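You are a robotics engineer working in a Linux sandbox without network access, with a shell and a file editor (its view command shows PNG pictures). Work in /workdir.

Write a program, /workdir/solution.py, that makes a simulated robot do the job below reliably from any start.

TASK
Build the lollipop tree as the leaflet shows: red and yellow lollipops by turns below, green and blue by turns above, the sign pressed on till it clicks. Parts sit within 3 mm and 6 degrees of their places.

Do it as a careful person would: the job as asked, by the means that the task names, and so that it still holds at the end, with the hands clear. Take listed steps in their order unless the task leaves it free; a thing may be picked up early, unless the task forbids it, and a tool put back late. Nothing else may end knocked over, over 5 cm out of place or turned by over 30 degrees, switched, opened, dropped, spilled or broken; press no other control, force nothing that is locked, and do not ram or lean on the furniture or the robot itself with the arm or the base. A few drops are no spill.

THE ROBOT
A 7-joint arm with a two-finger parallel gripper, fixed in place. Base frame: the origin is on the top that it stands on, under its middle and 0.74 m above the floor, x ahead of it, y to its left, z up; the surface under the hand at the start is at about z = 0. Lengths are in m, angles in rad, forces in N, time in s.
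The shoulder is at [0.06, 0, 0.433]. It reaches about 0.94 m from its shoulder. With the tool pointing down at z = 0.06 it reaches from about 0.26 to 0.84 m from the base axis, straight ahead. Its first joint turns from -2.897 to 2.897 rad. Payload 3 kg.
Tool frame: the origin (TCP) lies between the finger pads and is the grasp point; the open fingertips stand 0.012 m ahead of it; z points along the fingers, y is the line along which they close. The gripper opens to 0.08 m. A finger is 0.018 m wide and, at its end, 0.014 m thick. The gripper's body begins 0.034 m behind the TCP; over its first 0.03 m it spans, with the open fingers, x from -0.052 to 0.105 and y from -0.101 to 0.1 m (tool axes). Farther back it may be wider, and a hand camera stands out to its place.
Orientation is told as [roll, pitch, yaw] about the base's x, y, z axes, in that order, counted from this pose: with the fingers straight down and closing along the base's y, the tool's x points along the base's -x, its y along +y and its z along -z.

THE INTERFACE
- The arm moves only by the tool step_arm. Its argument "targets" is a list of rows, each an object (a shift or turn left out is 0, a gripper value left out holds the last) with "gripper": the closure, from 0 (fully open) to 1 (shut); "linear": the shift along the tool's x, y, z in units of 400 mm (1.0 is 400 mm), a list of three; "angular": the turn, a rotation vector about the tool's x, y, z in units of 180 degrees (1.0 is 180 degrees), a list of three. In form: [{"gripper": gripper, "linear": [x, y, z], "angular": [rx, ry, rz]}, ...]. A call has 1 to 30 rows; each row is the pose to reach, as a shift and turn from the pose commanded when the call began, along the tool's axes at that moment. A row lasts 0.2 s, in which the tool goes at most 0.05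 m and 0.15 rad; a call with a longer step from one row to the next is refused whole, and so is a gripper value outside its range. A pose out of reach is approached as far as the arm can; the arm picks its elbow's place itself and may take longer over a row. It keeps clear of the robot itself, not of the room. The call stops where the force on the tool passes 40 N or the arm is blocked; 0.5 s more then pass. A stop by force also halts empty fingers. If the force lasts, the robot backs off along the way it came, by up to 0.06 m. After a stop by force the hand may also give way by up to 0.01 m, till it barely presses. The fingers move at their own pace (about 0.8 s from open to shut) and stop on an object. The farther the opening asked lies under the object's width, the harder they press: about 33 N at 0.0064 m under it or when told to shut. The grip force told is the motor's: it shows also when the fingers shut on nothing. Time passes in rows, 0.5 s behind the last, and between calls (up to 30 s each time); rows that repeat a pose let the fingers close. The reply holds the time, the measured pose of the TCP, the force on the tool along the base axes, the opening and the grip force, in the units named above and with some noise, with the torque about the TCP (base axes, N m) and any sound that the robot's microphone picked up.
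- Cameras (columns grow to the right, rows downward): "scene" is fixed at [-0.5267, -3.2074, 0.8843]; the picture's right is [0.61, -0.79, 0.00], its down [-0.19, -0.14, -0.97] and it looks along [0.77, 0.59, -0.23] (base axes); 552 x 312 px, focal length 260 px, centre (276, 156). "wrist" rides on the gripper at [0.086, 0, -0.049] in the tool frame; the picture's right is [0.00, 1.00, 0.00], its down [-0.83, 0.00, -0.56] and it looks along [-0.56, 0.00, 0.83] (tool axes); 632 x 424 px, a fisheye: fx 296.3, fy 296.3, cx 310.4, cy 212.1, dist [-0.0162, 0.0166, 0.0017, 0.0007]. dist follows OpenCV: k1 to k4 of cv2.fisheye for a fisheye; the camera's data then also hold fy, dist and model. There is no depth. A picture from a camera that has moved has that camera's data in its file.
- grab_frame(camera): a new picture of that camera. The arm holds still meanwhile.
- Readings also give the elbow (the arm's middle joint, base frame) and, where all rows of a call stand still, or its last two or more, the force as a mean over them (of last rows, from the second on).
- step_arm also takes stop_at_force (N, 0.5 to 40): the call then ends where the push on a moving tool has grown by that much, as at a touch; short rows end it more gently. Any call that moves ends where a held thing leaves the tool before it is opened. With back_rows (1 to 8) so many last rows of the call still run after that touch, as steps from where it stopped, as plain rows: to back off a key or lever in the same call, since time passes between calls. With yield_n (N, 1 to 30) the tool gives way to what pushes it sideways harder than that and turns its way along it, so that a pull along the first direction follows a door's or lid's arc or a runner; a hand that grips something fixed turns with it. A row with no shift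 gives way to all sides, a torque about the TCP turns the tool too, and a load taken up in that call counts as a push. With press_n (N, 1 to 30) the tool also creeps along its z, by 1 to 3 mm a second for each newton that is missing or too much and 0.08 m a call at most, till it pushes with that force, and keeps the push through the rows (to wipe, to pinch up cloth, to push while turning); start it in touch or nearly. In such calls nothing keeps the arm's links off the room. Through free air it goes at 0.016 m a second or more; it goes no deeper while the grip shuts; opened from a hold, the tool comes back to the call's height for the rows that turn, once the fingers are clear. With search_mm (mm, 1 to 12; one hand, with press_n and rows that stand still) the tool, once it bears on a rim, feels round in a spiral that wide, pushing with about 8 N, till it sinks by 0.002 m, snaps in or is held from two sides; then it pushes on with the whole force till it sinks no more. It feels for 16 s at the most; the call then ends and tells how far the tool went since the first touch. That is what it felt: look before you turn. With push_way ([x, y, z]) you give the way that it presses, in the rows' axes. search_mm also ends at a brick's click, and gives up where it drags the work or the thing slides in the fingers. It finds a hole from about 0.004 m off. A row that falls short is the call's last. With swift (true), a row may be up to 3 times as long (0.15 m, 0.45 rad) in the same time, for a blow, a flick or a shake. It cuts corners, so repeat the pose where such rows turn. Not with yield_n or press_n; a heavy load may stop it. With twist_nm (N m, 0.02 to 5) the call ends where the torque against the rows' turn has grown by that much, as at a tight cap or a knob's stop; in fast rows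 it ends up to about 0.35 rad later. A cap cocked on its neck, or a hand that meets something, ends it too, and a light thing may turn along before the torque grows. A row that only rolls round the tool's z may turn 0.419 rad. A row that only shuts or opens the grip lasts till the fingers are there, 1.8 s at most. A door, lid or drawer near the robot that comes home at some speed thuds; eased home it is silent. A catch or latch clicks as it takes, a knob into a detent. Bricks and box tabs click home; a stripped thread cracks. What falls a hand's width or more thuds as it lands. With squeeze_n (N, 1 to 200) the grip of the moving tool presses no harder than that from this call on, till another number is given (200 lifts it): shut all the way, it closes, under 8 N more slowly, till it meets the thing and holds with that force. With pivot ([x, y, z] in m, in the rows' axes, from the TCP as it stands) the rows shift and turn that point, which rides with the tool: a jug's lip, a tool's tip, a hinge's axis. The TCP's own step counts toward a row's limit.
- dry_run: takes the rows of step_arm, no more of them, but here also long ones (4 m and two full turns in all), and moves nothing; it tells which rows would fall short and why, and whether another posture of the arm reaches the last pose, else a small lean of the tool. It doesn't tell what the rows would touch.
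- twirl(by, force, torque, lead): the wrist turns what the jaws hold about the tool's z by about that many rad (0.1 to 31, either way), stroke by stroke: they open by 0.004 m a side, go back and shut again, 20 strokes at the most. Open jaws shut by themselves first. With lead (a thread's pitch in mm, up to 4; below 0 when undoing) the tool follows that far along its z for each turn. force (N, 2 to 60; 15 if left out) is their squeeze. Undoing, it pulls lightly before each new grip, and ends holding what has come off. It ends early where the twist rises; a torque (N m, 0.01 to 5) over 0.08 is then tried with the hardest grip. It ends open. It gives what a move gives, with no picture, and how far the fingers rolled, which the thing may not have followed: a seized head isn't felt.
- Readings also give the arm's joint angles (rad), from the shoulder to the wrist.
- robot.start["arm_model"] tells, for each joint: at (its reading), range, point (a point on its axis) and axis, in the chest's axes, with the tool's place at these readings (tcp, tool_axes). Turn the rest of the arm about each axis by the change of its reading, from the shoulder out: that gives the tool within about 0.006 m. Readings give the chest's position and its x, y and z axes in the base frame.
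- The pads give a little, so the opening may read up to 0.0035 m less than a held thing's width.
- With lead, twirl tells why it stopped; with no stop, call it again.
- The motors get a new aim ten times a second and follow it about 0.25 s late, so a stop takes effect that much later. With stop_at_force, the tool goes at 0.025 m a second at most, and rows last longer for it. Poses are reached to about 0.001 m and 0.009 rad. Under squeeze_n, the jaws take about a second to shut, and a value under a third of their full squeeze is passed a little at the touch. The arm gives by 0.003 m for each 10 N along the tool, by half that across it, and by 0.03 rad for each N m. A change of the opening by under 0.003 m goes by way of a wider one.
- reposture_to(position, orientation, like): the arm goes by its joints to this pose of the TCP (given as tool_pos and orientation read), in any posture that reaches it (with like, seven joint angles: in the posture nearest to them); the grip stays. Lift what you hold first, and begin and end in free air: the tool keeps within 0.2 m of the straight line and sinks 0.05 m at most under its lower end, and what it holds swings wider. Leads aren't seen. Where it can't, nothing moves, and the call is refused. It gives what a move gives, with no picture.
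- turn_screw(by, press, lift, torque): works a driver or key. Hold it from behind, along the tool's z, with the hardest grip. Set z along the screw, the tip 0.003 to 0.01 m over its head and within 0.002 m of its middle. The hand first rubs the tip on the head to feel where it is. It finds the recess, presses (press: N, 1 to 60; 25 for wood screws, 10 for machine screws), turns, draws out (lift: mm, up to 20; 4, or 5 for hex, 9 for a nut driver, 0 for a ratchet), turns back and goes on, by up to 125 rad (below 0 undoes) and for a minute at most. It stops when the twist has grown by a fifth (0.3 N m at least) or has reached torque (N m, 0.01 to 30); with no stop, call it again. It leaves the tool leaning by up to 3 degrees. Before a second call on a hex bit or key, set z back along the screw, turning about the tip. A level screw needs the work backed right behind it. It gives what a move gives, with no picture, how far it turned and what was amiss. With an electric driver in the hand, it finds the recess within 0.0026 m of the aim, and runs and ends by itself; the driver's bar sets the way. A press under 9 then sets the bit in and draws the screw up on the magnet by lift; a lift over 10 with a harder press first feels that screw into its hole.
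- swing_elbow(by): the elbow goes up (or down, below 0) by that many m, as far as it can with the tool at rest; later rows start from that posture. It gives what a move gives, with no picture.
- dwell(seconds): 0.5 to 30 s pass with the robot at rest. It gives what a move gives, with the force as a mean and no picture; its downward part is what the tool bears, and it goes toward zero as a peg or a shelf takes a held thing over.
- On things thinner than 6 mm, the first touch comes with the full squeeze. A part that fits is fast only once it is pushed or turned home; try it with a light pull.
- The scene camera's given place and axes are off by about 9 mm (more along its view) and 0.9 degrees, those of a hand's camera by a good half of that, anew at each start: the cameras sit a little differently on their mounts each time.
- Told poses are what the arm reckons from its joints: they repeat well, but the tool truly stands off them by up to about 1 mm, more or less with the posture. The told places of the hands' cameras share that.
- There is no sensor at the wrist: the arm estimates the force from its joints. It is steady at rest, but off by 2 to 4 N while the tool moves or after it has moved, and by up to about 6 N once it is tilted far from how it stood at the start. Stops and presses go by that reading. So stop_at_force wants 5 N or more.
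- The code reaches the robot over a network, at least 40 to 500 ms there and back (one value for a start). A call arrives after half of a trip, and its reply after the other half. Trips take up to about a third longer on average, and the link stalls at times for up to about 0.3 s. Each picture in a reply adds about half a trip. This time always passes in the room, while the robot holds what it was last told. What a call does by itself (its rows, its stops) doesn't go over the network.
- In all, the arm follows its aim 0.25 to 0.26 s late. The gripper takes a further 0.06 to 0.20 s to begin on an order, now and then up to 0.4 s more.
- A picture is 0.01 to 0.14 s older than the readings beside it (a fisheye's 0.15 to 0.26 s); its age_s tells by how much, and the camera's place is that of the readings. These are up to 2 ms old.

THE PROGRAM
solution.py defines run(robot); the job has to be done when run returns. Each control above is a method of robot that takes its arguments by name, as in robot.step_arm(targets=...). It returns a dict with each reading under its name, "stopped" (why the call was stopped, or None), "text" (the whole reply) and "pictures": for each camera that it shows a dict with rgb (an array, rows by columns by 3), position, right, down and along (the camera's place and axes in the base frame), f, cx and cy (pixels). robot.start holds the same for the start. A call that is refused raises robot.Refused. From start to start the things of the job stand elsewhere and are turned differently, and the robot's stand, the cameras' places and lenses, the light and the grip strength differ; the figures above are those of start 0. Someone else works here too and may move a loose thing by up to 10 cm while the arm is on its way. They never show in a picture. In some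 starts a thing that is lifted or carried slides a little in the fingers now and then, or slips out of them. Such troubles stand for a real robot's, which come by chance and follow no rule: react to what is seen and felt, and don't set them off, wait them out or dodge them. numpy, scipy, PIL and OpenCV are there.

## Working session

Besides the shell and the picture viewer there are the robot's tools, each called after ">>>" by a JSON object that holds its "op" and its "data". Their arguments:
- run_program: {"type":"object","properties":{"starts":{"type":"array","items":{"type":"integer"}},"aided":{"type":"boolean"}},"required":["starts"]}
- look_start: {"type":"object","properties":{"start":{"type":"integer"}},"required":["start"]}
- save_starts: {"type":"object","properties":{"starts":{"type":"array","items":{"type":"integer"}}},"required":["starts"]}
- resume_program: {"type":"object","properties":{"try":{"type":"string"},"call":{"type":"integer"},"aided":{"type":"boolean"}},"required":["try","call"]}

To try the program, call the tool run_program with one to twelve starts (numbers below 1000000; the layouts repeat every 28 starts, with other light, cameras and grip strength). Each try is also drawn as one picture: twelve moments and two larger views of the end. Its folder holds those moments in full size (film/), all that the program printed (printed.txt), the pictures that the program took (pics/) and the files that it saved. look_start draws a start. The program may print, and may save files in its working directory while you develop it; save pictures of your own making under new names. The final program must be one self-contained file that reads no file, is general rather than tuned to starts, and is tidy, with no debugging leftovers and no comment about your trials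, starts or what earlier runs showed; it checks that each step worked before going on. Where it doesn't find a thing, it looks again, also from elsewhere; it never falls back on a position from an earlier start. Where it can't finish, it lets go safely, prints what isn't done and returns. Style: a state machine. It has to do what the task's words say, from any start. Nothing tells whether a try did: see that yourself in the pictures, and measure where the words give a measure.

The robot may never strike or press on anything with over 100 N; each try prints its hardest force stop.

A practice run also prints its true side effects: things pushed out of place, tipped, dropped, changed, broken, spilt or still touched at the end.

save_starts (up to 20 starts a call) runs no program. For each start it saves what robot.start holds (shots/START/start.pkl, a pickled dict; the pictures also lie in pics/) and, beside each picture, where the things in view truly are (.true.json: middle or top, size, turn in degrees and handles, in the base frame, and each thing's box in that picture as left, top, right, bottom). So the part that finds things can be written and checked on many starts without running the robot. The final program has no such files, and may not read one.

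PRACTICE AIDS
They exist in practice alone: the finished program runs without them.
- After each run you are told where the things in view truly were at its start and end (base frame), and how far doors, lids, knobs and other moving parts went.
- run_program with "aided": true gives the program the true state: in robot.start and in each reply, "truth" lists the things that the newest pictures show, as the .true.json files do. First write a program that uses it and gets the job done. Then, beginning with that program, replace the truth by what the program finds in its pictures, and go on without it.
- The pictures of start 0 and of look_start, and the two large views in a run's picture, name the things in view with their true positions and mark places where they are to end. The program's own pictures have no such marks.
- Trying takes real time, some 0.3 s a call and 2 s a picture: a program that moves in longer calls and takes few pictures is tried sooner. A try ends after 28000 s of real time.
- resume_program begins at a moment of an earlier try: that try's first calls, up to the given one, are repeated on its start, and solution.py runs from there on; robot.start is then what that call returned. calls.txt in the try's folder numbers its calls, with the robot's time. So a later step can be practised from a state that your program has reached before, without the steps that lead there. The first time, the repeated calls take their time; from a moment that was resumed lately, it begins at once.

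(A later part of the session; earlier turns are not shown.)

```bash
cd /workdir && cat src/50_arm.py src/55_plan.py && cat harness.py
```

```text
# ---------------------------------------------------------------- the arm

ROW_TURN = 0.12
MOST_ROWS = 30
LONGEST_HOP = np.array([1.1, 0.9, 1.1, 1.1, 1.5, 1.5, 2.6])


class Arm:
    """Moves the tool, works the gripper and takes pictures. Its load is the part that it holds,
    in the tool's frame."""

    def __init__(self, robot):
        self.robot, self.kinematics = robot, Kinematics(robot.start)
        self.offset, self.heard, self.load, self.seats = np.zeros(3), '', None, []
        self.note(robot.start)
        self.rig = Rig(self.told.inverse() @ told_pose(robot.start['pictures']['wrist']))

    def note(self, reply):
        self.told = Pose(Rotation.from_euler('xyz', reply['orientation']).as_matrix() @ TOOL_DOWN, reply['tool_pos'])
        self.posture, self.gap = np.array(reply['joint angles']), reply['finger_gap']
        self.stopped = reply['stopped']
        self.heard += f" {reply.get('heard') or ''}".rstrip()

    @property
    def pose(self):
        """The tool's pose, in the frame in which the camera measures."""
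        return self.told.shifted(self.offset)

    def call(self, control, **arguments):
        try:
            self.note(control(**arguments))
        except self.robot.Refused as refusal:
            self.stopped = str(refusal)
        return not self.stopped

    def near(self, pose):
        distance, angle = self.pose.gap_to(pose)
        return distance < 0.004 and angle < 0.04

    def move(self, *poses, step=0.04, rest=0, **options):
        """Goes along straight lines through the poses; tells whether the last was reached."""
        path = [self.pose]
        for pose in poses:
            start, (distance, angle) = path[-1], path[-1].gap_to(pose)
            count = max(1, int(np.ceil(max(distance / step, angle / ROW_TURN))))
            path += [start.towards(pose, k / count) for k in range(1, count + 1)]
        path = path[1:] + path[-1:] * rest
        for first in range(0, len(path), MOST_ROWS):
            chunk, back = path[first:first + MOST_ROWS], self.pose.inverse()
            rows = [{'linear': (move.p / 0.4).tolist(), 'angular': (turn_of(move.R) / np.pi).tolist()}
                    for move in (back @ pose for pose in chunk)]
            if not (self.call(self.robot.step_arm, targets=rows, **options) and self.near(chunk[-1])):
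                return False
        return True

    def hop(self, start, end, splits=3):
        """Goes by the joints from one posture to another. A hop that is refused is taken in halves."""
        pose = self.kinematics.poses(end)[0]
        orientation = Rotation.from_matrix(pose.R @ TOOL_DOWN.T).as_euler('xyz')
        try:
            self.note(self.robot.reposture_to(position=pose.p.tolist(), orientation=orientation.tolist(),
                                              like=end.tolist()))
        except self.robot.Refused:
            middle = (start + end) / 2
            return splits > 0 and self.hop(start, middle, splits - 1) and self.hop(middle, end, splits - 1)
        return not self.stopped

    def travel(self, postures):
        """Goes through the postures, in hops so short that they are taken as planned. From an obstacle it
        goes back by a hop."""
        for first, last in zip(postures, postures[1:]):
            stations = np.linspace(first, last, int(np.ceil(np.max((np.abs(last - first) - 0.005) / LONGEST_HOP))) + 1)
            for start, end in zip(stations, stations[1:]):
                if not self.hop(start, end):
                    if self.stopped and 'held thing' not in self.stopped:
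                        self.hop(self.posture, start)
                    return False
        return True

    def set_gap(self, gap):
        """Opens or shuts the fingers; tells whether they got there. An opening may take a second call."""
        for _ in range(3 if gap else 1):
            self.call(self.robot.step_arm, targets=[{'gripper': float(np.clip(1 - gap / FULL_GAP, 0, 1))}])
            if abs(self.gap - gap) < 0.003:
                return True
        return False

    def heard_click(self):
        """Whether a catch has been heard to take, and not to give way since."""
        return max(self.heard.rfind('snap'), self.heard.rfind('click')) > self.heard.rfind('pop')

    def look(self, learn_seat=False):
        view = View(self.robot.grab_frame(camera='wrist')['pictures']['wrist'], self.rig, self.gap, self.load)
        if learn_seat:
            self.seats.append(self.told.inverse() @ view.told)
            self.rig.seat = Pose(Rotation.from_matrix([seat.R for seat in self.seats]).mean().as_matrix(),
                                 np.mean([seat.p for seat in self.seats], 0))
        self.offset = np.clip(view.tool.p - self.told.p, -0.0015, 0.0015)
        return view
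# ---------------------------------------------------------------- room to move

SHOULDER = np.array([0.06, 0.0, 0.433])
FINGER_ROOM, BODY_ROOM, TRAVEL_ROOM = 0.006, 0.02, 0.03
LEAST_ROOM = 0.25
ARM_BEADS = ((0, 0), (0, 0.078), (0.2, 0.03), (0.2, 0.07), (0.4, 0.04), (0.6, 0), (1, 0))
LINK_RADII = np.array([0.06] * 9 + [0.125])
FOREARM_TWISTS = (0.0, 1.9, -1.9)


def box_beads(low, high, radius):
    """Spheres that fill a box."""
    steps = [np.linspace(a + radius, b - radius, int((b - a) / radius)) for a, b in zip(low, high)]
    centres = np.stack(np.meshgrid(*steps), -1).reshape(-1, 3)
    return np.column_stack([centres, np.full(len(centres), radius)])


ROBOT_BEADS = np.vstack([box_beads((0.08, -0.13, 0.055), (0.145, 0.22, 0.1), 0.015),
                         box_beads((-0.1, -0.14, 0.03), (0.11, 0.23, 0.11), 0.03),
                         [[0.13, y, 0.085, 0.027] for y in (-0.115, 0.205)],
                         [[0.06, 0, z, 0.092] for z in np.arange(0.12, 0.46, 0.03)]])


class Obstacles:
    """What the arm has to keep clear of: beads (x, y, z, radius) and slabs."""

    def __init__(self, beads, slabs):
        self.beads, self.halves = beads, np.array([slab.half for slab in slabs]).reshape(-1, 3)
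        self.axes = np.array([slab.pose.R for slab in slabs]).reshape(-1, 3, 3)
        self.middles = np.array([slab.pose.p for slab in slabs]).reshape(-1, 3)

    def in_slabs(self, points):
        """The points (... x 3) in the frame of each slab (... x slabs x 3)."""
        return np.einsum('sij,...si->...sj', self.axes, points[..., None, :] - self.middles)

    def from_points(self, points, within=0.2):
        """How far each point is from the nearest obstacle, as far as that is within the limit."""
        beads = self.beads[self.beads[:, 2] + self.beads[:, 3] > np.min(points[..., 2], initial=1) - within]
        gaps = (norm(points[..., None, :] - beads[:, :3]) - beads[:, 3],
                norm(np.maximum(np.abs(self.in_slabs(points)) - self.halves, 0)))
        return np.min(np.concatenate(gaps, -1), -1, initial=within)

    def from_boxes(self, pose, boxes, within):
        """Like from_points, for boxes in this pose; the table counts too. A box is at least as far
        from a slab as it is along any of their axes or of the directions across these."""
        local, radii = pose.inverse()(self.beads[:, :3]), self.beads[:, 3:]
        close = np.all(np.maximum(boxes[:, 0].min(0) - local, local - boxes[:, 1].max(0)) - radii < within, 1)
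        own = pose.R.T @ self.axes
        across = unit(np.cross(own[:, :, None], np.eye(3)).reshape(-1, 9, 3) + 1e-9)
        ways = np.concatenate([own, np.broadcast_to(np.eye(3), own.shape), across], 1)
        apart = (np.abs(ways @ self.in_slabs(pose(boxes.mean(1))).transpose(1, 2, 0))
                 - np.abs(ways) @ self.halves[..., None]
                 - np.abs(ways @ own.transpose(0, 2, 1)) @ (boxes[:, 1] - boxes[:, 0]).T / 2)
        return np.vstack([box_gaps(boxes, local[close]) - radii[close], apart.max(1), lowest(pose, boxes)]).min(0)


def box_room(poses, boxes, comfort, obstacles, pads=0.0):
    """For each pose, the free space round the boxes, less its pad, as a share of what is comfortable."""
    return np.array([np.min((obstacles.from_boxes(pose, boxes, pad + np.max(comfort)) - pad) / comfort, initial=1)
                     for pose, pad in zip(poses, np.broadcast_to(pads, len(poses)))])


def hand_room(poses, gap, obstacles, pads=0.0):
    fingers = finger_boxes(gap)
    comfort = np.repeat([FINGER_ROOM, BODY_ROOM], [len(fingers), len(BODY_BOXES)])
    return box_room(poses, np.concatenate([fingers, BODY_BOXES]), comfort, obstacles, pads)


def link_room(kinematics, postures, obstacles):
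    """Like hand_room, for the wrist, the forearm and the elbow."""
    R, _, points, axes = kinematics.forward(postures)
    flange, elbow, wrist, bulge = points[:, 6], points[:, 3], points[:, 5], axes[:, 5]
    centres = np.stack([flange - depth * R[:, :, 2] for depth in (0.03, 0.09, 0.14)]
                       + [wrist + share * (elbow - wrist) + side * bulge for share, side in ARM_BEADS], 1)
    return (np.minimum(obstacles.from_points(centres), centres[..., 2]) - LINK_RADII).min(1) / BODY_ROOM


def outwards(point):
    return (point - SHOULDER) * FLAT


def lifted(kinematics, posture, height):
    """A posture near this one with the tool at least that high, drawn to where the arm is at ease."""
    pose = kinematics.poses(posture)[0]
    rise, out = height - pose.p[2], outwards(pose.p)
    if rise < 0.01:
        return posture
    drawn = np.clip(np.clip(norm(out), 0.35, 0.72) - norm(out), -rise / 2, rise / 2)
    return kinematics.inverse([pose.shifted(rise * UP + drawn * unit(out))], [posture], firmness=0.04, rounds=10)[0][0]


def room_at(poses, gap, load, obstacles, pads):
    """Like hand_room, for the hand with its load if it has one."""
    rooms = hand_room(poses, gap, obstacles, pads)
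    if not load:
        return rooms
    return np.minimum(rooms, box_room([pose @ load.pose for pose in poses], load.shape.box, BODY_ROOM, obstacles, pads))


def travel_room(kinematics, stations, gap, load, obstacles):
    """The least room on a way that runs evenly through these postures. Away from its ends it has to
    keep wider of things."""
    legs = zip(stations, stations[1:])
    postures = np.vstack([np.linspace(a, b, int(np.abs(b - a).max() / 0.04) + 2) for a, b in legs])
    poses = kinematics.poses(postures)
    gone = np.append(0, np.cumsum([norm(b.p - a.p) for a, b in zip(poses, poses[1:])]))
    pads = np.clip(0.2 * (np.minimum(gone, gone[-1] - gone) - 0.03), 0, TRAVEL_ROOM)
    rooms = np.minimum(room_at(poses, gap, load, obstacles, pads),
                       link_room(kinematics, postures, obstacles) - pads / BODY_ROOM)
    return rooms.min() + 1 - min(rooms[0], rooms[-1])


def travel_ways(kinematics, start, goal, least_height):
    """Ever higher ways from one posture to another: first direct ones, then by way of an upraised arm."""
    heights = np.arange(least_height, 0.5, 0.06)
    for upraised in (False, True):
        for height in heights:
            ends = [lifted(kinematics, posture, height) for posture in (start, goal)]
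            middle = sum(pose.p for pose in kinematics.poses(ends))
            between = [np.array([bearing(middle), -0.1, 0, 1.9, 0, 1.0, (start[6] + goal[6]) / 2])] * upraised
            yield [start, ends[0], *between, ends[1], goal]


def travel_plan(kinematics, start, goal, least_height, gap, load, obstacles):
    """Postures that lead from start to goal, no higher than they have to; None if there is no room."""
    best, most = None, -0.7
    for plan in travel_ways(kinematics, start, goal, least_height):
        room = travel_room(kinematics, plan, gap, load, obstacles) - 0.6 * bool(load) * (len(plan) - 4)
        if room > most + 0.15:
            best, most = plan, room
        if most > 0.7:
            break
    return best


# ---------------------------------------------------------------- routes

class Route:
    """A round for the tool: from hover by way of near to a contact, then by way of off back to hover."""

    def __init__(self, hover, near, contact, off, choice, cost):
        self.hover, self.near, self.contact, self.off = hover, near, contact, off
        self.choice, self.cost, self.posture = choice, cost, None

    def shifted(self, shift):
        stations = (pose.shifted(shift) for pose in (self.hover, self.near, self.contact, self.off))
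        return Route(*stations, self.choice, self.cost)

    def resembles(self, other):
        distance, angle = self.contact.gap_to(other.contact)
        return distance < 0.02 and angle < 0.45

    def poses(self):
        corners = [self.hover, self.near, self.contact, self.off, self.hover]
        return [a.towards(b, share) for a, b in zip(corners, corners[1:])
                for share in np.linspace(0, 1, int(a.gap_to(b)[0] / 0.015) + 2)[1:]]


def tightness(room):
    return 2 * (1 - room) ** 2


def trace(kinematics, routes, twist, obstacles):
    """The routes that the arm can follow with its forearm twisted so: their indices, the strain on
    the way and the posture at the hover."""
    legs = [(route.contact, route.off, route.near, route.near.towards(route.hover, 0.5), route.hover)
            for route in routes]
    alive, strain = np.arange(len(routes)), np.zeros(len(routes))
    postures = kinematics.natural([route.contact for route in routes], twist) if routes else []
    for stage in range(5):
        if not len(alive):
            break
        solved, reached = kinematics.inverse([legs[k][stage] for k in alive], postures)
        reached &= (link_room(kinematics, solved, obstacles) > LEAST_ROOM)
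        reached &= (stage == 0) | (np.abs(solved - postures).max(1) < 1.2)
        strain = np.maximum(strain, kinematics.strain(solved))
        alive, postures, strain = alive[reached], solved[reached], strain[reached]
    return zip(alive, strain, postures)


def best_route(kinematics, routes, gap, obstacles):
    """The cheapest of the routes that the arm can follow with room to spare, or None."""
    rooms = hand_room([route.contact for route in routes], gap, obstacles)
    routes, rooms = [route for route, room in zip(routes, rooms) if room > LEAST_ROOM], rooms[rooms > LEAST_ROOM]
    best, least = None, np.inf
    for twist in FOREARM_TWISTS:
        if least < 1 or not routes:
            break
        traced = [(routes[k].cost + strain, k, posture)
                  for k, strain, posture in trace(kinematics, routes, twist, obstacles)]
        for cost, k, posture in sorted(traced, key=lambda entry: entry[0] + tightness(rooms[entry[1]])):
            if cost + tightness(rooms[k]) > least - 0.05:
                break
            room = hand_room(routes[k].poses(), gap, obstacles).min()
            if room > LEAST_ROOM and cost + tightness(room) < least:
                best, least = routes[k], cost + tightness(room)
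                best.posture = posture
    if best:
        best.cost = least
    return best


# ================= DEV HARNESS
import pickle as _pk, time as _tm, sys as _sys, traceback as _tb
class _Rec:
    def __init__(s, robot):
        s._r, s.start, s.Refused, s.n, s.clock = robot, robot.start, robot.Refused, 0, 0
        s.f = open('rec.pkl', 'wb'); _pk.dump(('start', {}, robot.start), s.f)
    def __getattr__(s, name):
        def f(**kw):
            s.n += 1
            try: r = getattr(s._r, name)(**kw)
            except s.Refused as e:
                _pk.dump((name, kw, str(e)), s.f); _log('   REFUSED', name, e); raise
            _pk.dump((name, kw, r), s.f); s.f.flush()
            if r.get('stopped') or r.get('heard'): _log('   call', s.n, name, 'stopped:', (r.get('stopped') or '')[:60], 'heard:', r.get('heard'), r.get('contact_force'))
            s.clock = r.get('clock', getattr(s, 'clock', 0))
            return r
        return f
_LOG = None
def _log(*a):
    print(*a, file=_LOG or _sys.stdout, flush=True)
def _f(p): return np.round(np.array(p) * 1000, 1).tolist()
_print = print
def _instrument(rec):
    g = globals()
    def wrap_state(name):
        fn = getattr(Job, name)
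        def w(self, *a, **k):
            t = _tm.time(); n = rec.n
            _log(f'[{n}] t={getattr(rec, "clock", 0):.0f} {name}', self.part.shape.name if self.part else '')
            _SNAP[n] = (name, _dumps(self)); _pk.dump((n, name, _SNAP[n][1]), _SF); _SF.flush()
            try: r = fn(self, *a, **k)
            except Setback as e: _log('   SETBACK', e, '|', (self.arm.stopped or '')[:70]); raise
            except Exception: _log('   SETBACK CRASH', _tb.format_exc()); raise
            if name in ('choose', 'carry') and r.__name__ in ('approach', 'align'): _log('   route', self.part.shape.name, _f(self.part.pose.p), _fmt(self.socket), _fmt(self.route.choice), round(self.route.cost, 2), np.round(self.route.posture, 2), f'{_tm.time() - t:.1f}s')
            if name == 'lay_down': _log('   laid', _fmt(self.route.choice), round(self.route.cost, 2), f'{_tm.time() - t:.1f}s')
            if name == 'take_stock': b = self.bench; _log('   loose', [(p.shape.name[:6] + '!' * p.astray, _f(p.pose.p)) for p in b.loose], 'foot', _f(b.tree.stack[0].pose.p), 'err', _f(self.arm.rig.error), 'stack', [round(np.degrees(p.pose.yaw)) for p in b.tree.stack], 'filled', len(b.tree.filled), 'leaflet', len(b.leaflet), 'spots', len(b.spots), f'{_tm.time() - t:.1f}s')
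            return r
        w.__name__ = name; setattr(Job, name, w)
    for name in _STATES: 
        if hasattr(Job, name): wrap_state(name)
    bf = g['best_fit']
    def best_fit(shape, poses, views, *a, **k):
        p, s = bf(shape, poses, views, *a, **k)
        if len(views) <= 3:
            d = poses[0].inverse() @ p.pose; held = views[0].told is views[0].rig.seat
            _log(f'   fit@{rec.n} {"held " * held}{shape.name} x{len(poses)} score {s:.2f} shift', _f(p.pose.p - poses[0].p), 'turn', np.round(np.degrees(turn_of(d.R)), 1).tolist())
        if True:
            _FITS.append((rec.n, shape.name + '*' * (views[0].told is views[0].rig.seat), p.pose.R, p.pose.p, poses[0].R, poses[0].p, s, views[0].rig.error, views[0].rig.gains, views[0].rig.seat.R, views[0].rig.seat.p))
        return p, s
    g['best_fit'] = best_fit
    def after(owner, name, show):
        fn = getattr(owner, name) if owner else g[name]
        def w(*a, **k):
            r = fn(*a, **k); _log('   ' + name, show(r, *a)); return r
        setattr(owner, name, w) if owner else g.__setitem__(name, w)
    after(None, 'has_moved', lambda r, *a: r)
    after(None, 'gauged', lambda r, load, *a: r and _f(r.pose(r.shape.box[0, 0] * UP) - load.pose(r.shape.box[0, 0] * UP)))
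    after(None, 'along_streak', lambda r, *a: round(float(r[1]), 2))
    after(Job, 'push', lambda r, *a: round(r * 1000, 1))
    after(Tree, 'twist', lambda r, *a: round(np.degrees(r), 1))
    after(Bench, 'travel', lambda r, *a: r and [round(float(p.p[2]), 2) for p in a[0].kinematics.poses(np.array(r))])
    sp = g['support']
    def support(part, *a, **k):
        r = sp(part, *a, **k)
        if part.shape is POLE_END: _log('   pole', r)
        return r
    g['support'] = support
def _fmt(c):
    if isinstance(c, tuple): return '(' + ' '.join(_fmt(x) for x in c) + ')'
    if isinstance(c, Part): return str(_f(c.middle())) + str(np.round(c.pose.axis, 2))
    return c if isinstance(c, str) else c.name if isinstance(c, Shape) else '' if c is None or isinstance(c, Grip) else str(round(float(c), 2))
_FITS = []; _SNAP = {}; _SF = None
import io as _io
_SH = {s.name: s for s in [FOOT, LARGE_TIER, SMALL_TIER, SPACER, SIGN, BLOCK, BOARD, LEAFLET, *LOLLIPOPS.values()]}
_GR = {g: ('grip', t, s.name, i) for t in list(globals()) if t.endswith('GRIPS') for s, gs in globals()[t].items() for i, g in enumerate(gs)}
def _dumps(job):
    f = _io.BytesIO(); p = _pk.Pickler(f)
    def pid(o):
        if isinstance(o, Shape): return ('shape', o.name)
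        if isinstance(o, Grip): return _GR[o]
        if isinstance(o, _Rec): return ('robot',)
        if isinstance(o, View) and o is not job.load_view: return ('none',)
        if job.load_view is not None and (o is job.load_view.light): return ('none',)
        if job.load_view is not None and (o is job.load_view.rgb): return ('rgb', o.astype(np.uint8).tobytes(), o.shape)
        if isinstance(o, type) and o.__name__ in globals() and globals()[o.__name__] is o: return ('class', o.__name__)
        if o is job: return ('job',)
    p.persistent_id = pid; p.dump(job.__dict__); return f.getvalue()
def _loads(b, rec):
    job = Job.__new__(Job); u = _pk.Unpickler(_io.BytesIO(b))
    u.persistent_load = lambda k: {'shape': lambda: _SH[k[1]], 'robot': lambda: rec, 'grip': lambda: globals()[k[1]][_SH[k[2]]][k[3]] if len(k) > 2 else None, 'none': lambda: None, 'rgb': lambda: np.frombuffer(k[1], np.uint8).reshape(k[2]).astype(np.float32), 'class': lambda: globals()[k[1]], 'job': lambda: job}[k[0]]()
    job.__dict__.update(u.load()); b = job.bench; job.__dict__.setdefault('built', 0)
    if not hasattr(b, 'walls'): b.leaflet = []; b.walls = [Slab(b.table @ Pose(p=(TABLE_DEPTH + 2, 0, 0)), (2, 2, 2))]
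    return job
def _snaps(run):
    out = []
    with open(f'/workdir/runs/{run}/states.pkl', 'rb') as f:
        while True:
            try: out.append(_pk.load(f))
            except Exception: return out
def _resume(rec, run, n, name=None):
    n, name, b = [s for s in _snaps(run) if s[0] == n and name in (None, s[1])][0]
    job = _loads(b, rec); rec.n = n
    _pk.dump(('resumed', {}, (run, n)), rec.f)
    if 'experiment' in globals(): return experiment(job)
    job.run(getattr(job, name))
_STATES = 'seek_foot survey search take_stock choose approach grasp replan gauge carry lay_down align thread press_on plant release check recover finish'.split()
_run = run
def run(robot):
    global _LOG, _SF
    _SF = open('states.pkl', 'wb')
    _LOG = open('log.txt', 'w')
    rec = _Rec(robot); _instrument(rec); t = _tm.time()
    try: _resume(rec, *_RESUME) if '_RESUME' in globals() else _run(rec)
    except Exception: _log(_tb.format_exc()); print(_tb.format_exc()[-600:])
    _pk.dump(_FITS, open('fits.pkl', 'wb'))
    print('calls', rec.n, 'clock', rec.clock, 'real', round(_tm.time() - t))
```

```bash
cd /workdir && cat src/57_grips.py src/45_tree.py
```

```text
# ---------------------------------------------------------------- grips

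FULL_TURN = np.arange(0, 2 * np.pi, np.pi / 18)
BACK_OFF = Pose(p=(0, 0, -0.035))
LOOSE_TOP = 0.125
ENTRY_GAP = 0.008
TIP_CLEARANCE = 0.0025
ASIDE = 'aside'
EXITS = list(itertools.product((0.0, 0.04, 0.08), (0.0, 1.0)))


class Grip:
    """How a part is taken: where on its axis, how far short of that the tool stays, how wide the
    part is there, how far the fingers open, and the tool's leans (pitch, roll) against that axis,
    of which those nearest to the ideal pitch are best. A part that isn't round names the yaws from
    which it may be taken; the closing fingers turn it square if it is flat."""

    def __init__(self, height, short, width, opening, pitches, rolls=(0.0,), yaws=FULL_TURN, ideal=0.0, flat=False):
        self.height, self.short, self.width, self.opening = height, short, width, opening
        self.leans, self.yaws, self.ideal, self.flat = list(itertools.product(pitches, rolls)), yaws, ideal, flat

    def cost(self, lean):
        """Leaning and shallow grips are less sure."""
        return (1.5 * (abs(lean[0]) - self.ideal) ** 2 + (0.3 if self.ideal else 4) * lean[1] ** 2
                + (self.short / 0.015) ** 2)

    def tool(self, yaw, lean):
        """The tool's pose in the part's frame."""
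        return Pose(tool_axes(yaw, *lean), self.height * UP) @ Pose(p=-self.short * UP)

    def askew(self, yaw):
        """How far the closing fingers turn the part."""
        return wrap(yaw, np.pi) if self.flat else 0.0


def either_way(*angles):
    return sorted({sign * angle for angle in angles for sign in (1, -1)})


STEEP = (0.6, 0.7, 0.8, 0.9, 1.0, 1.1, 1.25, 1.5)
ACROSS = either_way(0.7, 1.0, 1.3, 1.55, 1.85, 2.2)
EDGE_ON = np.array([np.pi / 2, -np.pi / 2])
FACE_ON = np.add.outer([0, np.pi], np.arange(-5, 6) * np.pi / 18).ravel()
TIER_PITCHES = (0, 0.15, 0.3, -0.2, -0.35)
SIGN_PITCHES = (0, 0.25, 0.45, 0.6, 0.75, 0.9, -0.3)
GRIPS = {LARGE_TIER: [Grip(0.031, 0, 0.026, 0.04, TIER_PITCHES)],
         SMALL_TIER: [Grip(0.028, 0, 0.026, 0.038, TIER_PITCHES)],
         SPACER: [Grip(0.037, 0, 0.0216, 0.036, (0, 0.25, 0.45, 0.6, 0.75, -0.3))],
         SIGN: [Grip(SIGN_MIDDLE, short, 0.008, 0.066, SIGN_PITCHES, yaws=FACE_ON, flat=True)
                for short in (0.006, 0.013)]}
LYING_GRIPS = {SPACER: [Grip(0.028, 0, 0.0216, 0.036, STEEP)],
               SIGN: [Grip(0.011, 0, 0.0186, 0.034, STEEP, yaws=EDGE_ON),
                      Grip(SIGN_MIDDLE, 0.004, 0.008, 0.04, (0.3, 0.45) + STEEP, yaws=(0, np.pi))]}
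ASIDE_GRIPS = {SPACER: [Grip(0.022, 0, 0.0216, 0.034, ACROSS, ideal=1.55),
                        Grip(0.022, 0, 0.044, 0.056, (0, np.pi), either_way(np.pi / 2), ideal=1.55)],
               SIGN: [Grip(0.011, 0, 0.0186, 0.032, ACROSS, yaws=EDGE_ON, ideal=1.55),
                      Grip(SIGN_MIDDLE, 0, 0.056, 0.068, either_way(1.2, 1.55, 1.9), either_way(0, 0.3, 0.6, 0.9),
                           EDGE_ON, ideal=1.55),
                      Grip(SIGN_MIDDLE, 0.004, 0.008, 0.04, ACROSS, yaws=(0, np.pi), ideal=1.2)]}
for lollipop in LOLLIPOPS.values():
    GRIPS[lollipop] = [Grip(0, -0.002, 0.032, 0.041, (-0.38, -0.3, -0.2, 0, 0.2, 0.3, 0.4, 0.5, 0.6, 0.8),
                            either_way(0, 0.15, 0.3))]
    LYING_GRIPS[lollipop] = [Grip(0, 0, 0.032, 0.046, (0.4, 0.5) + STEEP, either_way(0, 0.3))]
    ASIDE_GRIPS[lollipop] = [Grip(0, 0.002, 0.032, 0.043, [0.3, 0.5] + ACROSS, either_way(0, 0.35, 0.7, 1), ideal=1.4),
                             Grip(-0.045, 0, 2 * STICK_RADIUS, 0.015, ACROSS, ideal=1.4),
                             Grip(-0.07, 0, 2 * STICK_RADIUS, 0.015, ACROSS, ideal=1.4),
                             Grip(0, 0.016, 0.031, 0.04, ACROSS, either_way(0.9, 1.2, 1.57), ideal=1.4),
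                             Grip(0, 0.0195, 0.028, 0.04, ACROSS, either_way(0.9, 1.2, 1.57), ideal=1.4)]


def takes(part, aim):
    """The ways to take the part, each a grip and a lean, the best ones first. A part that is only
    to be put ASIDE may be taken in more ways than one that is to go onto the tree."""
    grips = GRIPS[part.shape]
    if part.shape in LYING_GRIPS and not (part.stands() and part.shape in SEATS):
        grips = ASIDE_GRIPS[part.shape] if aim is ASIDE else grips if part.stands() else LYING_GRIPS[part.shape]
    return sorted(((grip, lean) for grip in grips for lean in grip.leans), key=lambda take: take[0].cost(take[1]))


def pick_route(part, grip, yaw, lean, draw=0.0, slant=0.0):
    """The way to a part. Near the table, the fingers stop short by as much as they have to. A part that
    lies may first be drawn along its length, and may be lifted at a slant, along the fingers."""
    grasp = part.pose @ grip.tool(yaw, lean)
    shortfall = max(TIP_CLEARANCE - lowest(grasp, finger_boxes(grip.opening)).min(), 0)
    grasp = grasp @ Pose(p=UP * shortfall / min(grasp.axis[2], -0.5))
    up, out = UP + slant * grasp.axis * FLAT / min(grasp.axis[2], -0.5), outwards(grasp.p)
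    first = 0.035 * part.pose.axis if part.stands() else draw * part.pose.axis + 0.004 * UP if draw else 0.035 * up
    off = grasp.shifted(first)
    rise = max(LOOSE_TOP - first[2] - part.bottom(), 0.02)
    hover = off.shifted(rise * up + unit(out) * np.clip(0.27 - norm(out), 0, 0.04))
    cost = 2 * grip.askew(yaw) ** 2 + (shortfall / 0.009) ** 6 + 8 * draw + 0.1 * slant
    cost += np.inf if grasp.axis[2] > -0.5 or shortfall > 0.0108 else 0
    return Route(hover, grasp @ BACK_OFF, grasp, off, (grip, yaw, lean, draw, slant), cost)


def pick_routes(part, grip, lean):
    steep = (yaw for yaw in grip.yaws if (part.pose @ grip.tool(yaw, lean)).axis[2] < -0.5)
    return [route for yaw in steep if (route := pick_route(part, grip, yaw, lean)).cost < 3]


def snags(part, route, obstacles):
    """Whether the part would catch on something as it is taken away by this route."""
    shifts = np.vstack([np.linspace(a.p, b.p, 10) for a, b in ((route.contact, route.off), (route.off, route.hover))])
    swept = part.beads()[:, None, :3] + shifts - route.contact.p
    return np.min(obstacles.from_points(swept) - part.beads()[:, 3:]) < -0.002


def wriggled(part, route, obstacles):
    """The route with its yaw and lean varied a little, to where the hand has most room."""
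    def merit(other):
        return hand_room([other.contact], grip.opening, obstacles)[0] - 0.05 * other.cost

    for step in (0.1, 0.1, 0.05, 0.03):
        grip, yaw, lean = route.choice[:3]
        angles = [yaw, *lean] + step * np.array(list(itertools.product((0, 1, -1), repeat=3)))
        route = max((pick_route(part, grip, yaw, (pitch, roll)) for yaw, pitch, roll in angles), key=merit)
    return route


def pole_route(tree, shape, hold, yaw):
    """The way onto the pole, as far down as the palm allows. The yaw counts from the part below."""
    goal = tree.seat(shape, tree.guide.pose.yaw + yaw)
    seated = goal @ hold.inverse()
    entry = seated.shifted(UP * (POLE_TOP + ENTRY_GAP - goal.p[2]))
    into_palm = seated.inverse()(goal.p * FLAT + POLE_TOP * UP)[2] + PALM - 0.002 - 0.005 * norm(seated.axis * FLAT)
    end = seated if shape is SIGN else seated.shifted(UP * max(into_palm / seated.axis[2], 0))
    return Route(entry.shifted(0.04 * UP), entry, end, end @ BACK_OFF, yaw, 0.0)


def socket_route(tree, hold, socket, spin):
    """The way into a socket. A tier that hangs askew levels under the push, which sets the depth."""
    goal = tree.lollipop_seat(*socket) @ upright((0, 0, 0), spin)
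    seated = goal @ hold.inverse()
    entry = seated.shifted(goal.axis * (SOCKET_DEPTH + ENTRY_GAP))
    end = seated.shifted(goal.axis * (goal.axis @ (tree.lollipop_seat(*socket, level=True).p - goal.p)))
    outward = unit(end.R[:, 0] * FLAT) @ unit(goal.axis * FLAT)
    return Route(entry.shifted(goal.axis * 0.04), entry, end, end @ BACK_OFF, spin, 1 - outward)


def home_route(tree, load, socket, choice):
    return socket_route(tree, load.pose, socket, choice) if socket else pole_route(tree, load.shape, load.pose, choice)


def home_routes(tree, load, socket):
    """The ways by which a part so held may go to its place."""
    eighths, foot = np.arange(8) * np.pi / 4, tree.stack[0].pose
    turns = {LARGE_TIER: eighths + np.pi / 8 + bearing(foot.p) - foot.yaw, SMALL_TIER: eighths, SIGN: eighths[::2]}
    routes = [home_route(tree, load, socket, choice) for choice in turns.get(load.shape, FULL_TURN)]
    return [route for route in routes if route.cost < 0.95]


def rest_routes(load, spot, most_lean):
    """Ways to set a held part down on the table, turned ever further round: standing if it can stand,
    else as flat as the hand gets it. A route's choice is the part as it then comes to rest."""
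    routes, shape, hanging = [], load.shape, TOOL_DOWN @ load.pose.axis
    stands = shape in TIER_PAINTS or shape in SEATS and hanging[2] > 0.8
    height, tilt = (shape.core.mean(0)[2], 0.0) if stands else shape.rest
    level = unit(hanging * FLAT + [-0.05, 0, 0])
    lean = turn_of(turn_onto(hanging, np.sin(tilt) * level + np.cos(tilt) * UP))
    for yaw in FULL_TURN[::2]:
        axes = turn(UP * yaw) @ turn(unit(lean) * min(norm(lean), most_lean)) @ TOOL_DOWN
        held = Part(shape, Pose(axes) @ load.pose)
        contact = Pose(axes, spot - held.middle() * FLAT + (0.001 - held.bottom()) * UP)
        contact.p[2] += max(TIP_CLEARANCE - lowest(contact, finger_boxes(0.05)).min(), 0)
        rest = upright(spot + height * UP, yaw + bearing(level) + np.pi / 2) @ Pose(turn([tilt, 0, 0]))
        routes.append(Route(contact.shifted(LOOSE_TOP * UP), contact.shifted(0.02 * UP), contact, contact @ BACK_OFF,
                            Part(shape, rest @ Pose(p=-shape.core.mean(0))), 0.0))
    return routes


def retake_route(rest):
    """The way to take up again what has been set down by this route."""
    part = rest.choice
    if part.stands():
        return rest
    return pick_route(part, LYING_GRIPS[part.shape][0], -np.pi / 2, (part.shape.rest[1] - 0.56, 0.0))
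# ---------------------------------------------------------------- the tree

SEATS = {LARGE_TIER: 0.040, SPACER: 0.074, SMALL_TIER: 0.118, SIGN: 0.169}
TIER_PAINTS = {LARGE_TIER: ('red', 'yellow'), SMALL_TIER: ('green', 'blue')}


class Tree:
    """The foot, the parts on its pole from the bottom up, and the paint in each filled socket.
    A socket is a tier's shape and an index."""

    def __init__(self, foot):
        self.stack, self.filled = [foot], {}

    def part(self, shape):
        return next(part for part in self.stack if part.shape is shape)

    @property
    def guide(self):
        """The uppermost wide part, by which the pole is located."""
        return [part for part in self.stack if part.shape not in (SPACER, SIGN)][-1]

    def unstacked(self):
        return list(SEATS)[len(self.stack) - 1:]

    def seat(self, shape, yaw=0.0):
        return upright(self.guide.pose.p * FLAT + SEATS.get(shape, 0.0) * UP, yaw)

    def lollipop_seat(self, tier, index, level=False):
        pose = self.part(tier).pose
        pose = upright(pose.p * FLAT + SEATS[tier] * UP, pose.yaw) if level else pose
        return pose @ tier.mouths[index] @ Pose(p=(0, 0, STICK_REACH - SOCKET_DEPTH))

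    def lollipop(self, socket, paint):
        return Part(LOLLIPOPS[paint], self.lollipop_seat(*socket))

    def parts(self, but=None):
        lollipops = [self.lollipop(*entry) for entry in self.filled.items()]
        return [part for part in self.stack if part is not but] + lollipops

    def bearing_from_sign(self, socket):
        return bearing(self.lollipop_seat(*socket, level=True).axis) - self.part(SIGN).pose.yaw

    def paint_for(self, socket):
        """By turns, and as the leaflet shows from above: reds and greens in line with the sign."""
        tier, index = socket
        first, second = TIER_PAINTS[tier]
        for (other_tier, other), paint in self.filled.items():
            if other_tier is tier:
                return first if (paint == first) == ((index - other) % 2 == 0) else second
        return first if abs(wrap(self.bearing_from_sign(socket), 2 * tier.period)) < tier.period / 2 else second

    def twist(self, socket):
        """How far the socket's tier, which turns freely, has to be turned to stand as in the leaflet."""
        tier = socket[0]
        due = TIER_PAINTS[tier].index(self.paint_for(socket)) * tier.period
        return wrap(due - self.bearing_from_sign(socket), 2 * tier.period)

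    def wanted(self):
        """What may go on next, in the leaflet's order: shapes, each with its socket if it has one.
        Sockets on the robot's side, which leave the arm the least choice, come first."""
        for shape in self.unstacked():
            return [(shape, None)]
        for tier in TIER_PAINTS:
            sockets = [(tier, index) for index in range(len(tier.mouths)) if (tier, index) not in self.filled]
            if sockets:
                sockets.sort(key=lambda socket: norm(self.lollipop_seat(*socket).p))
                return [(LOLLIPOPS[self.paint_for(socket)], socket) for socket in sockets]
        return []

    def lacking(self):
        """How many parts of each shape are not on the tree yet."""
        counts = {shape: 1 for shape in self.unstacked()}
        for tier, paints in TIER_PAINTS.items():
            for paint in paints:
                counts[LOLLIPOPS[paint]] = len(tier.mouths) // 2 - list(self.filled.values()).count(paint)
        return {shape: count for shape, count in counts.items() if count > 0}

    def measure(self, shape, yaw, views, others):
        """The part of this shape as the views show it at its seat, and its likeness."""
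        spread = ON_POLE if shape in TIER_PAINTS else LEVEL
        found, score = best_fit(shape, [self.seat(shape, yaw)], views, others, spread)
        if score < 0.8 and shape.period:
            spun = best_fit(shape, [self.seat(shape, yaw + spin) for spin in shape.spins()], views, others, spread)
            return spun if spun[1] > score + 0.1 else (found, score)
        return found, score

    def shift_to(self, part, pose):
        """Gives one of its parts a new pose and takes the rest along."""
        shift = (pose.p - part.pose.p) * FLAT
        for other in self.stack:
            other.pose = other.pose.shifted(shift)
        part.pose = pose

    def track(self, part, views):
        """Measures one of its parts anew. Tells whether it is as expected, or None if it is hidden."""
        others = self.parts(but=part)
        if len(paint_samples(part, views, others)) < 2 or support(part, views, others)[1] < 40:
            return None
        found, score = self.measure(part.shape, part.pose.yaw, views, others)
        if score < 0.5:
            return False
        self.shift_to(part, found.pose)
        heads = [other for other in self.parts() if other.shape.paint in TIER_PAINTS.get(part.shape, ())]
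        samples = [sample for head in heads for sample in paint_samples(head, views, self.stack)]
        return len(samples) < 12 or bool(np.mean(samples) > 0.3)

    def take_on(self, shape, yaw, views):
        """Adds the shape to the stack if the views show it at its seat, and tells so."""
        found, score = self.measure(shape, yaw, views, self.stack[1:])
        if score < 0.5 or norm(found.pose.p - self.seat(shape).p) > 0.005:
            return False
        self.stack.append(Part(shape, self.seat(shape, found.pose.yaw)))
        return True

    def fill(self, socket, paint, views):
        """Notes the lollipop in the socket if the views show it there, and tells so."""
        if painted(self.lollipop(socket, paint), views, self.stack) > 0.45:
            self.filled[socket] = paint
        return self.filled.get(socket) == paint

    def locate(self, chart, clicked):
        """Finds the tree on the chart and reads anew what is on it; tells whether it was found."""
        views = chart.views
        for shape in self.unstacked()[:1]:
            if shape is not SIGN or clicked:
                self.take_on(shape, 0.0, views)
        guide = self.guide
        places = [guide.pose.p, *standing_places(guide.shape, chart, SEATS.get(guide.shape, 0.0))]
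        poses = [upright(place, guide.pose.yaw + spin) for place in places for spin in guide.shape.spins()]
        found, score = best_fit(guide.shape, poses, views)
        if score < 0.4:
            return False
        self.shift_to(guide, found.pose)
        self.filled = {}
        for part in self.stack[:0:-1]:
            if part.shape.period:
                others = self.parts(but=part)
                part.pose = self.seat(part.shape, self.measure(part.shape, part.pose.yaw, views, others)[0].pose.yaw)
            for paint in TIER_PAINTS.get(part.shape, ()):
                for index in range(len(part.shape.mouths)):
                    self.fill((part.shape, index), paint, views)
        return True
```

```bash
cd /workdir && grep -n "paint_share\|\.mask(\|\.rgb\|\.light" src/*.py | cut -c1-150; cat src/26_kit.py; cat ed.py; cat rec.py | head -70
```

```text
src/30_camera.py:21:        self.rgb = np.asarray(picture['rgb'], np.float32)
src/30_camera.py:22:        self.light = linear(self.rgb)
src/30_camera.py:27:        self.size = np.array(self.rgb.shape[1::-1])
src/30_camera.py:81:            return PAINTS[paint].covers(cv2.cvtColor(self.rgb, cv2.COLOR_RGB2HSV)).astype(np.float32)
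src/30_camera.py:83:            balanced = cv2.GaussianBlur(self.rgb, (0, 0), 0.8) * self.rig.gains.astype(np.float32)
src/30_camera.py:92:        profile = sum(self.sample(self.light, line + k * beside) for k in (-1, 0, 1)) / 3
src/35_fit.py:89:        samples.append(view.sample(view.mask(paint), view.project(points))[shown])
src/35_fit.py:129:    whiteness = [cv2.GaussianBlur(view.rgb.min(2) / (view.rgb.max(2) + 20), (0, 0), 1) for view in (before, after)]
src/35_fit.py:150:    rgb = cv2.GaussianBlur(view.rgb, (0, 0), 0.7) * view.rig.gains.astype(np.float32)
src/40_find.py:18:def paint_share(paint, points, views, sightings=None):
src/40_find.py:21:    seen = sum(view.sample(view.mask(paint), pixels) * shown for view, (pixels, shown) in zip(views, sightings))
src/40_find.py:41:        return paint_share(paint, self.grid, self.views, self.layers[z])
src/40_find.py:81:    """Like paint_share, less what is seen at that radius on both sides of the lines along the ways."""
src/40_find.py:85:        on, left, right = (view.sample(view.mask(paint), spots)
src/40_find.py:137:    colours = np.vstack([view.sample(view.rgb, view.project(points))[view.shows(points)] for view in views])
# ---------------------------------------------------------------- the kit

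POLE_TOP = 0.185
SOCKET_LEAN = np.radians(20)
SOCKET_DEPTH = 0.022
HEAD_GIRTH = np.array([16.0, 16.0, 15.9, 16.2, 16.9, 16.4, 16.1, 16.2, 16.2]) / 1000
STICK_RADIUS = 0.0023
STICK_REACH = 0.084
SIGN_MIDDLE = 0.050
BOARD_TOP = 0.012
TEAL = PAINTS['teal'].contrast
TEAL_TINT = TEAL * [0, 0, 0, 2, 2, 2, 0]
PALER = PAINTS['white'].contrast * [0.4, 0.4, 0.4, 2, 2, 2, 0] + 0.5 * ANY_CONTRAST


def ring(radius, z, count=12):
    return radius * spokes(UP, count) + z * UP


def along_axis(low, high, count=8):
    return np.linspace(low, high, count)[:, None] * UP


def tier_shape(name, radius, socket_radius, count):
    solids = [Drum(0.0046 * UP, 0.0052 * UP, radius, WHITER), Drum(0 * UP, 0.004 * UP, 0.013, None),
              Drum(0.005 * UP, 0.034 * UP, 0.0138, WHITER)]
    holes, mouths = [Hole(0.034 * UP, UP, 0.0051)], []
    for k in range(count):
        spoke = upright((0, 0, 0), 2 * np.pi * k / count)
        mouth = spoke @ Pose(turn([0, SOCKET_LEAN, 0]), (socket_radius, 0, 0.0278))
        solids.append(Drum(mouth([0, 0, -0.023]), mouth.p, 0.0063, WHITER))
        holes.append(Hole(mouth([0, 0, -0.0016]), mouth.axis, 0.0027))
        mouths.append(mouth)
    shape = Shape(name, 'white', solids, holes, ring(0.62 * radius, 0.005), radius, period=2 * np.pi / count)
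    shape.mouths = mouths
    return shape


def lollipop_shape(paint):
    solids = [Ball(HEAD_GIRTH, PAINTS[paint].contrast), Drum(-0.019 * UP, -0.011 * UP, 0.0105, None),
              Drum(-0.031 * UP, -0.019 * UP, 0.006, None), Drum(-STICK_REACH * UP, -0.03 * UP, STICK_RADIUS, PALER)]
    core = np.vstack([ring(0.008, 0.002), ring(0.004, -0.006, 4)])
    marks = [(paint, along_axis(-0.029, -0.021, 4), 0.011), ('pale', along_axis(-0.08, -0.035), 0.0055)]
    shape = Shape(paint + ' lollipop', paint, solids, core=core, size=0.014, marks=marks, rest=(0.016, 1.407))
    shape.head = Shape(paint + ' head', paint, solids[:2], core=core)
    return shape


def holder_shape(name, half, places, peg=0.0):
    """A slab with places for parts to stand, and pegs there if it has any."""
    top, places = 2 * half[2] * UP, np.array([(x, y, 0) for x, y in places])
    pegs = [Drum(place + top, place + top + peg * UP, 0.005, None) for place in places if peg]
    return Shape(name, None, [Slab(Pose(p=top / 2), half)] + pegs, core=places)


def sheet_points(across, up):
    """Points of the leaflet's face about the middle of its lower edge; across runs -1..1, up 0..1."""
    across, up = np.meshgrid(across, up)
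    return np.stack([0.2105 * across, 0.151 * up, 0.0045 + 0.2615 * up], -1).reshape(-1, 3)


FOOT = Shape('foot', 'teal', [Drum(0.008 * UP, 0.0136 * UP, 0.0723, TEAL_TINT),
                              Drum(0.015 * UP, 0.04 * UP, 0.013, None), Drum(0.04 * UP, POLE_TOP * UP, 0.005, None)],
             core=ring(0.055, 0.017), size=0.07)
POLE_END = Shape('pole end', None, [Drum(0 * UP, 0.022 * UP, 0.005, ANY_CONTRAST)], core=along_axis(0, 0.022))
LARGE_TIER = tier_shape('large tier', 0.068, 0.0631, 8)
SMALL_TIER = tier_shape('small tier', 0.046, 0.0422, 4)
SPACER = Shape('spacer', 'teal', [Drum(0 * UP, 0.044 * UP, 0.0109, TEAL)], [Hole(0.044 * UP, UP, 0.0058)],
               along_axis(0.006, 0.038), 0.011, [('teal', along_axis(0.002, 0.042), 0.015)], (0.011, np.pi / 2))
SIGN = Shape('sign', 'pink', [Drum(0 * UP, 0.021 * UP, 0.0093, TEAL),
                              Drum([0, -0.004, SIGN_MIDDLE], np.array([0, 0.004, SIGN_MIDDLE]), 0.028, ANY_CONTRAST)],
             core=SIGN_MIDDLE * UP + 0.02 * spokes(np.array([0.0, 1.0, 0.0]), 12), size=0.02,
             marks=[('teal', along_axis(0.003, 0.018), 0.014)], rest=(0.0067, 1.667), period=np.pi)
BLOCK = holder_shape('block', (0.072, 0.048, 0.015), itertools.product((-0.048, 0, 0.048), (-0.024, 0.024)))
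BOARD = holder_shape('peg board', (0.07, 0.03, BOARD_TOP / 2), ((-0.035, 0), (0.035, 0)), peg=0.014)
SHEET = Pose(turn([-np.pi / 6, 0, 0]), sheet_points(0, 0.5)[0]) @ Pose(p=(0, 0.001, 0))
LEAFLET = Shape('leaflet', 'white', [Slab(SHEET, (0.2105, 0.001, 0.151), PALER)], core=sheet_points(0, 0.5))
LOLLIPOPS = {paint: lollipop_shape(paint) for paint in ('red', 'yellow', 'green', 'blue')}


class Part:
    """A shape in a pose. It is astray if it no longer stands as it was laid out."""

    def __init__(self, shape, pose, astray=False):
        self.shape, self.pose, self.astray = shape, pose, astray

    def middle(self):
        return self.pose(self.shape.core.mean(0))

    def bottom(self):
        return min(solid.bottom(self.pose) for solid in self.shape.solids)

    def stands(self):
        return self.pose.axis[2] > 0.75

    def beads(self):
        return np.column_stack([self.pose(self.shape.beads[:, :3]), self.shape.beads[:, 3]])

    def slabs(self):
        return [Slab(self.pose @ solid.pose, solid.half) for solid in self.shape.solids if isinstance(solid, Slab)]

    def hides(self, points, eye):
        """For which of the points it stands between them and the eye."""
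        back = self.pose.inverse()
        points, eye = back(points), back(eye)
        hidden = self.shape.crossed(points, unit(eye - points), 0.0015)
        if hidden.any():
            ways = unit(points[hidden] - eye)
            hidden[hidden] = self.shape.crossed(np.broadcast_to(eye, ways.shape), ways, 0.0015)
        return hidden
import os
def _p(f): return f if os.path.exists(f) else f'src/{f}.py'
def sub(f,*pairs):
    f=_p(f); s=open(f).read()
    for a,b in zip(pairs[::2],pairs[1::2]):
        assert a in s,(f,a); s=s.replace(a,b)
    open(f,'w').write(s)
def between(f,a,b,new):
    f=_p(f); s=open(f).read(); i=s.index(a); j=s.index(b,i) if b else len(s); open(f,'w').write(s[:i]+new+s[j:])
from dev import *
import sys
np.set_printoptions(precision=2,suppress=True,linewidth=200)
SH={s.name:s for s in [FOOT,LARGE_TIER,SMALL_TIER,SPACER,SIGN,*LOLLIPOPS.values()]}
def rundir(r): return (glob.glob('runs/'+r.replace('s','_start') if '_' not in r else 'runs/'+r) or sorted(glob.glob(f'runs/{r}*')))[-1]
class Run:
    def __init__(s,r):
        s.dir=rundir(r); s.calls=[]
        with open(s.dir+'/rec.pkl','rb') as f:
            while True:
                try: s.calls.append(pickle.load(f))
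                except Exception: break
        if len(s.calls)>1 and s.calls[1][0]=='resumed':
            r,n=s.calls[1][2]; old=Run(r); s.calls=old.calls[:n+1]+s.calls[2:]; s.old=[f for f in old.fits if f[0]<=n]
        try: s.fits=getattr(s,'old',[])+pickle.load(open(s.dir+'/fits.pkl','rb'))
        except Exception: s.fits=[]
    def state(s,n):
        while not isinstance(s.calls[n][2],dict) or 'finger_gap' not in s.calls[n][2]: n-=1
        return s.calls[n][2]
    def looks(s): return [n for n,c in enumerate(s.calls) if c[0]=='grab_frame']
    def view(s,n):
        f=min(s.fits,key=lambda f:abs(f[0]-n)); rig=Rig(Pose(f[9],f[10])); rig.error,rig.gains=f[7],f[8]
        return View(s.calls[n][2]['pictures']['wrist'],rig,s.state(n)['finger_gap'])
    def parts(s,n,prior=False): return [Part(SH[f[1].rstrip('*')],(s.view(n).tool if f[1][-1]=='*' else Pose())@Pose(*(f[4:6] if prior else f[2:4]))) for f in s.fits if f[0]==n and f[1].rstrip('*') in SH]
if __name__=='__main__':
    import os
    if os.path.exists('tmp/m1.png'): os.remove('tmp/m1.png')
    R=Run(sys.argv[1]); cols=int(sys.argv[2]); sc=float(sys.argv[3]); box=list(map(int,sys.argv[4].split(','))) if ',' in sys.argv[4] else None; ims=[]
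    for a in sys.argv[5:]:
        n=min(R.looks(),key=lambda k:abs(k-int(a.rstrip('r')))); v=R.view(n); P=[] if a.endswith('r') else R.parts(n)
        im=draw(v,P[-1:] if len({p.shape for p in P})==1 else P,sc=sc)
        if box: x,y,w,h=[int(b*sc) for b in box]; im=np.ascontiguousarray(im[y:y+h,x:x+w])
        cv2.putText(im,a,(4,14),0,0.5,(0,255,255),1); ims.append(im)
    show.grid(ims,cols)
```

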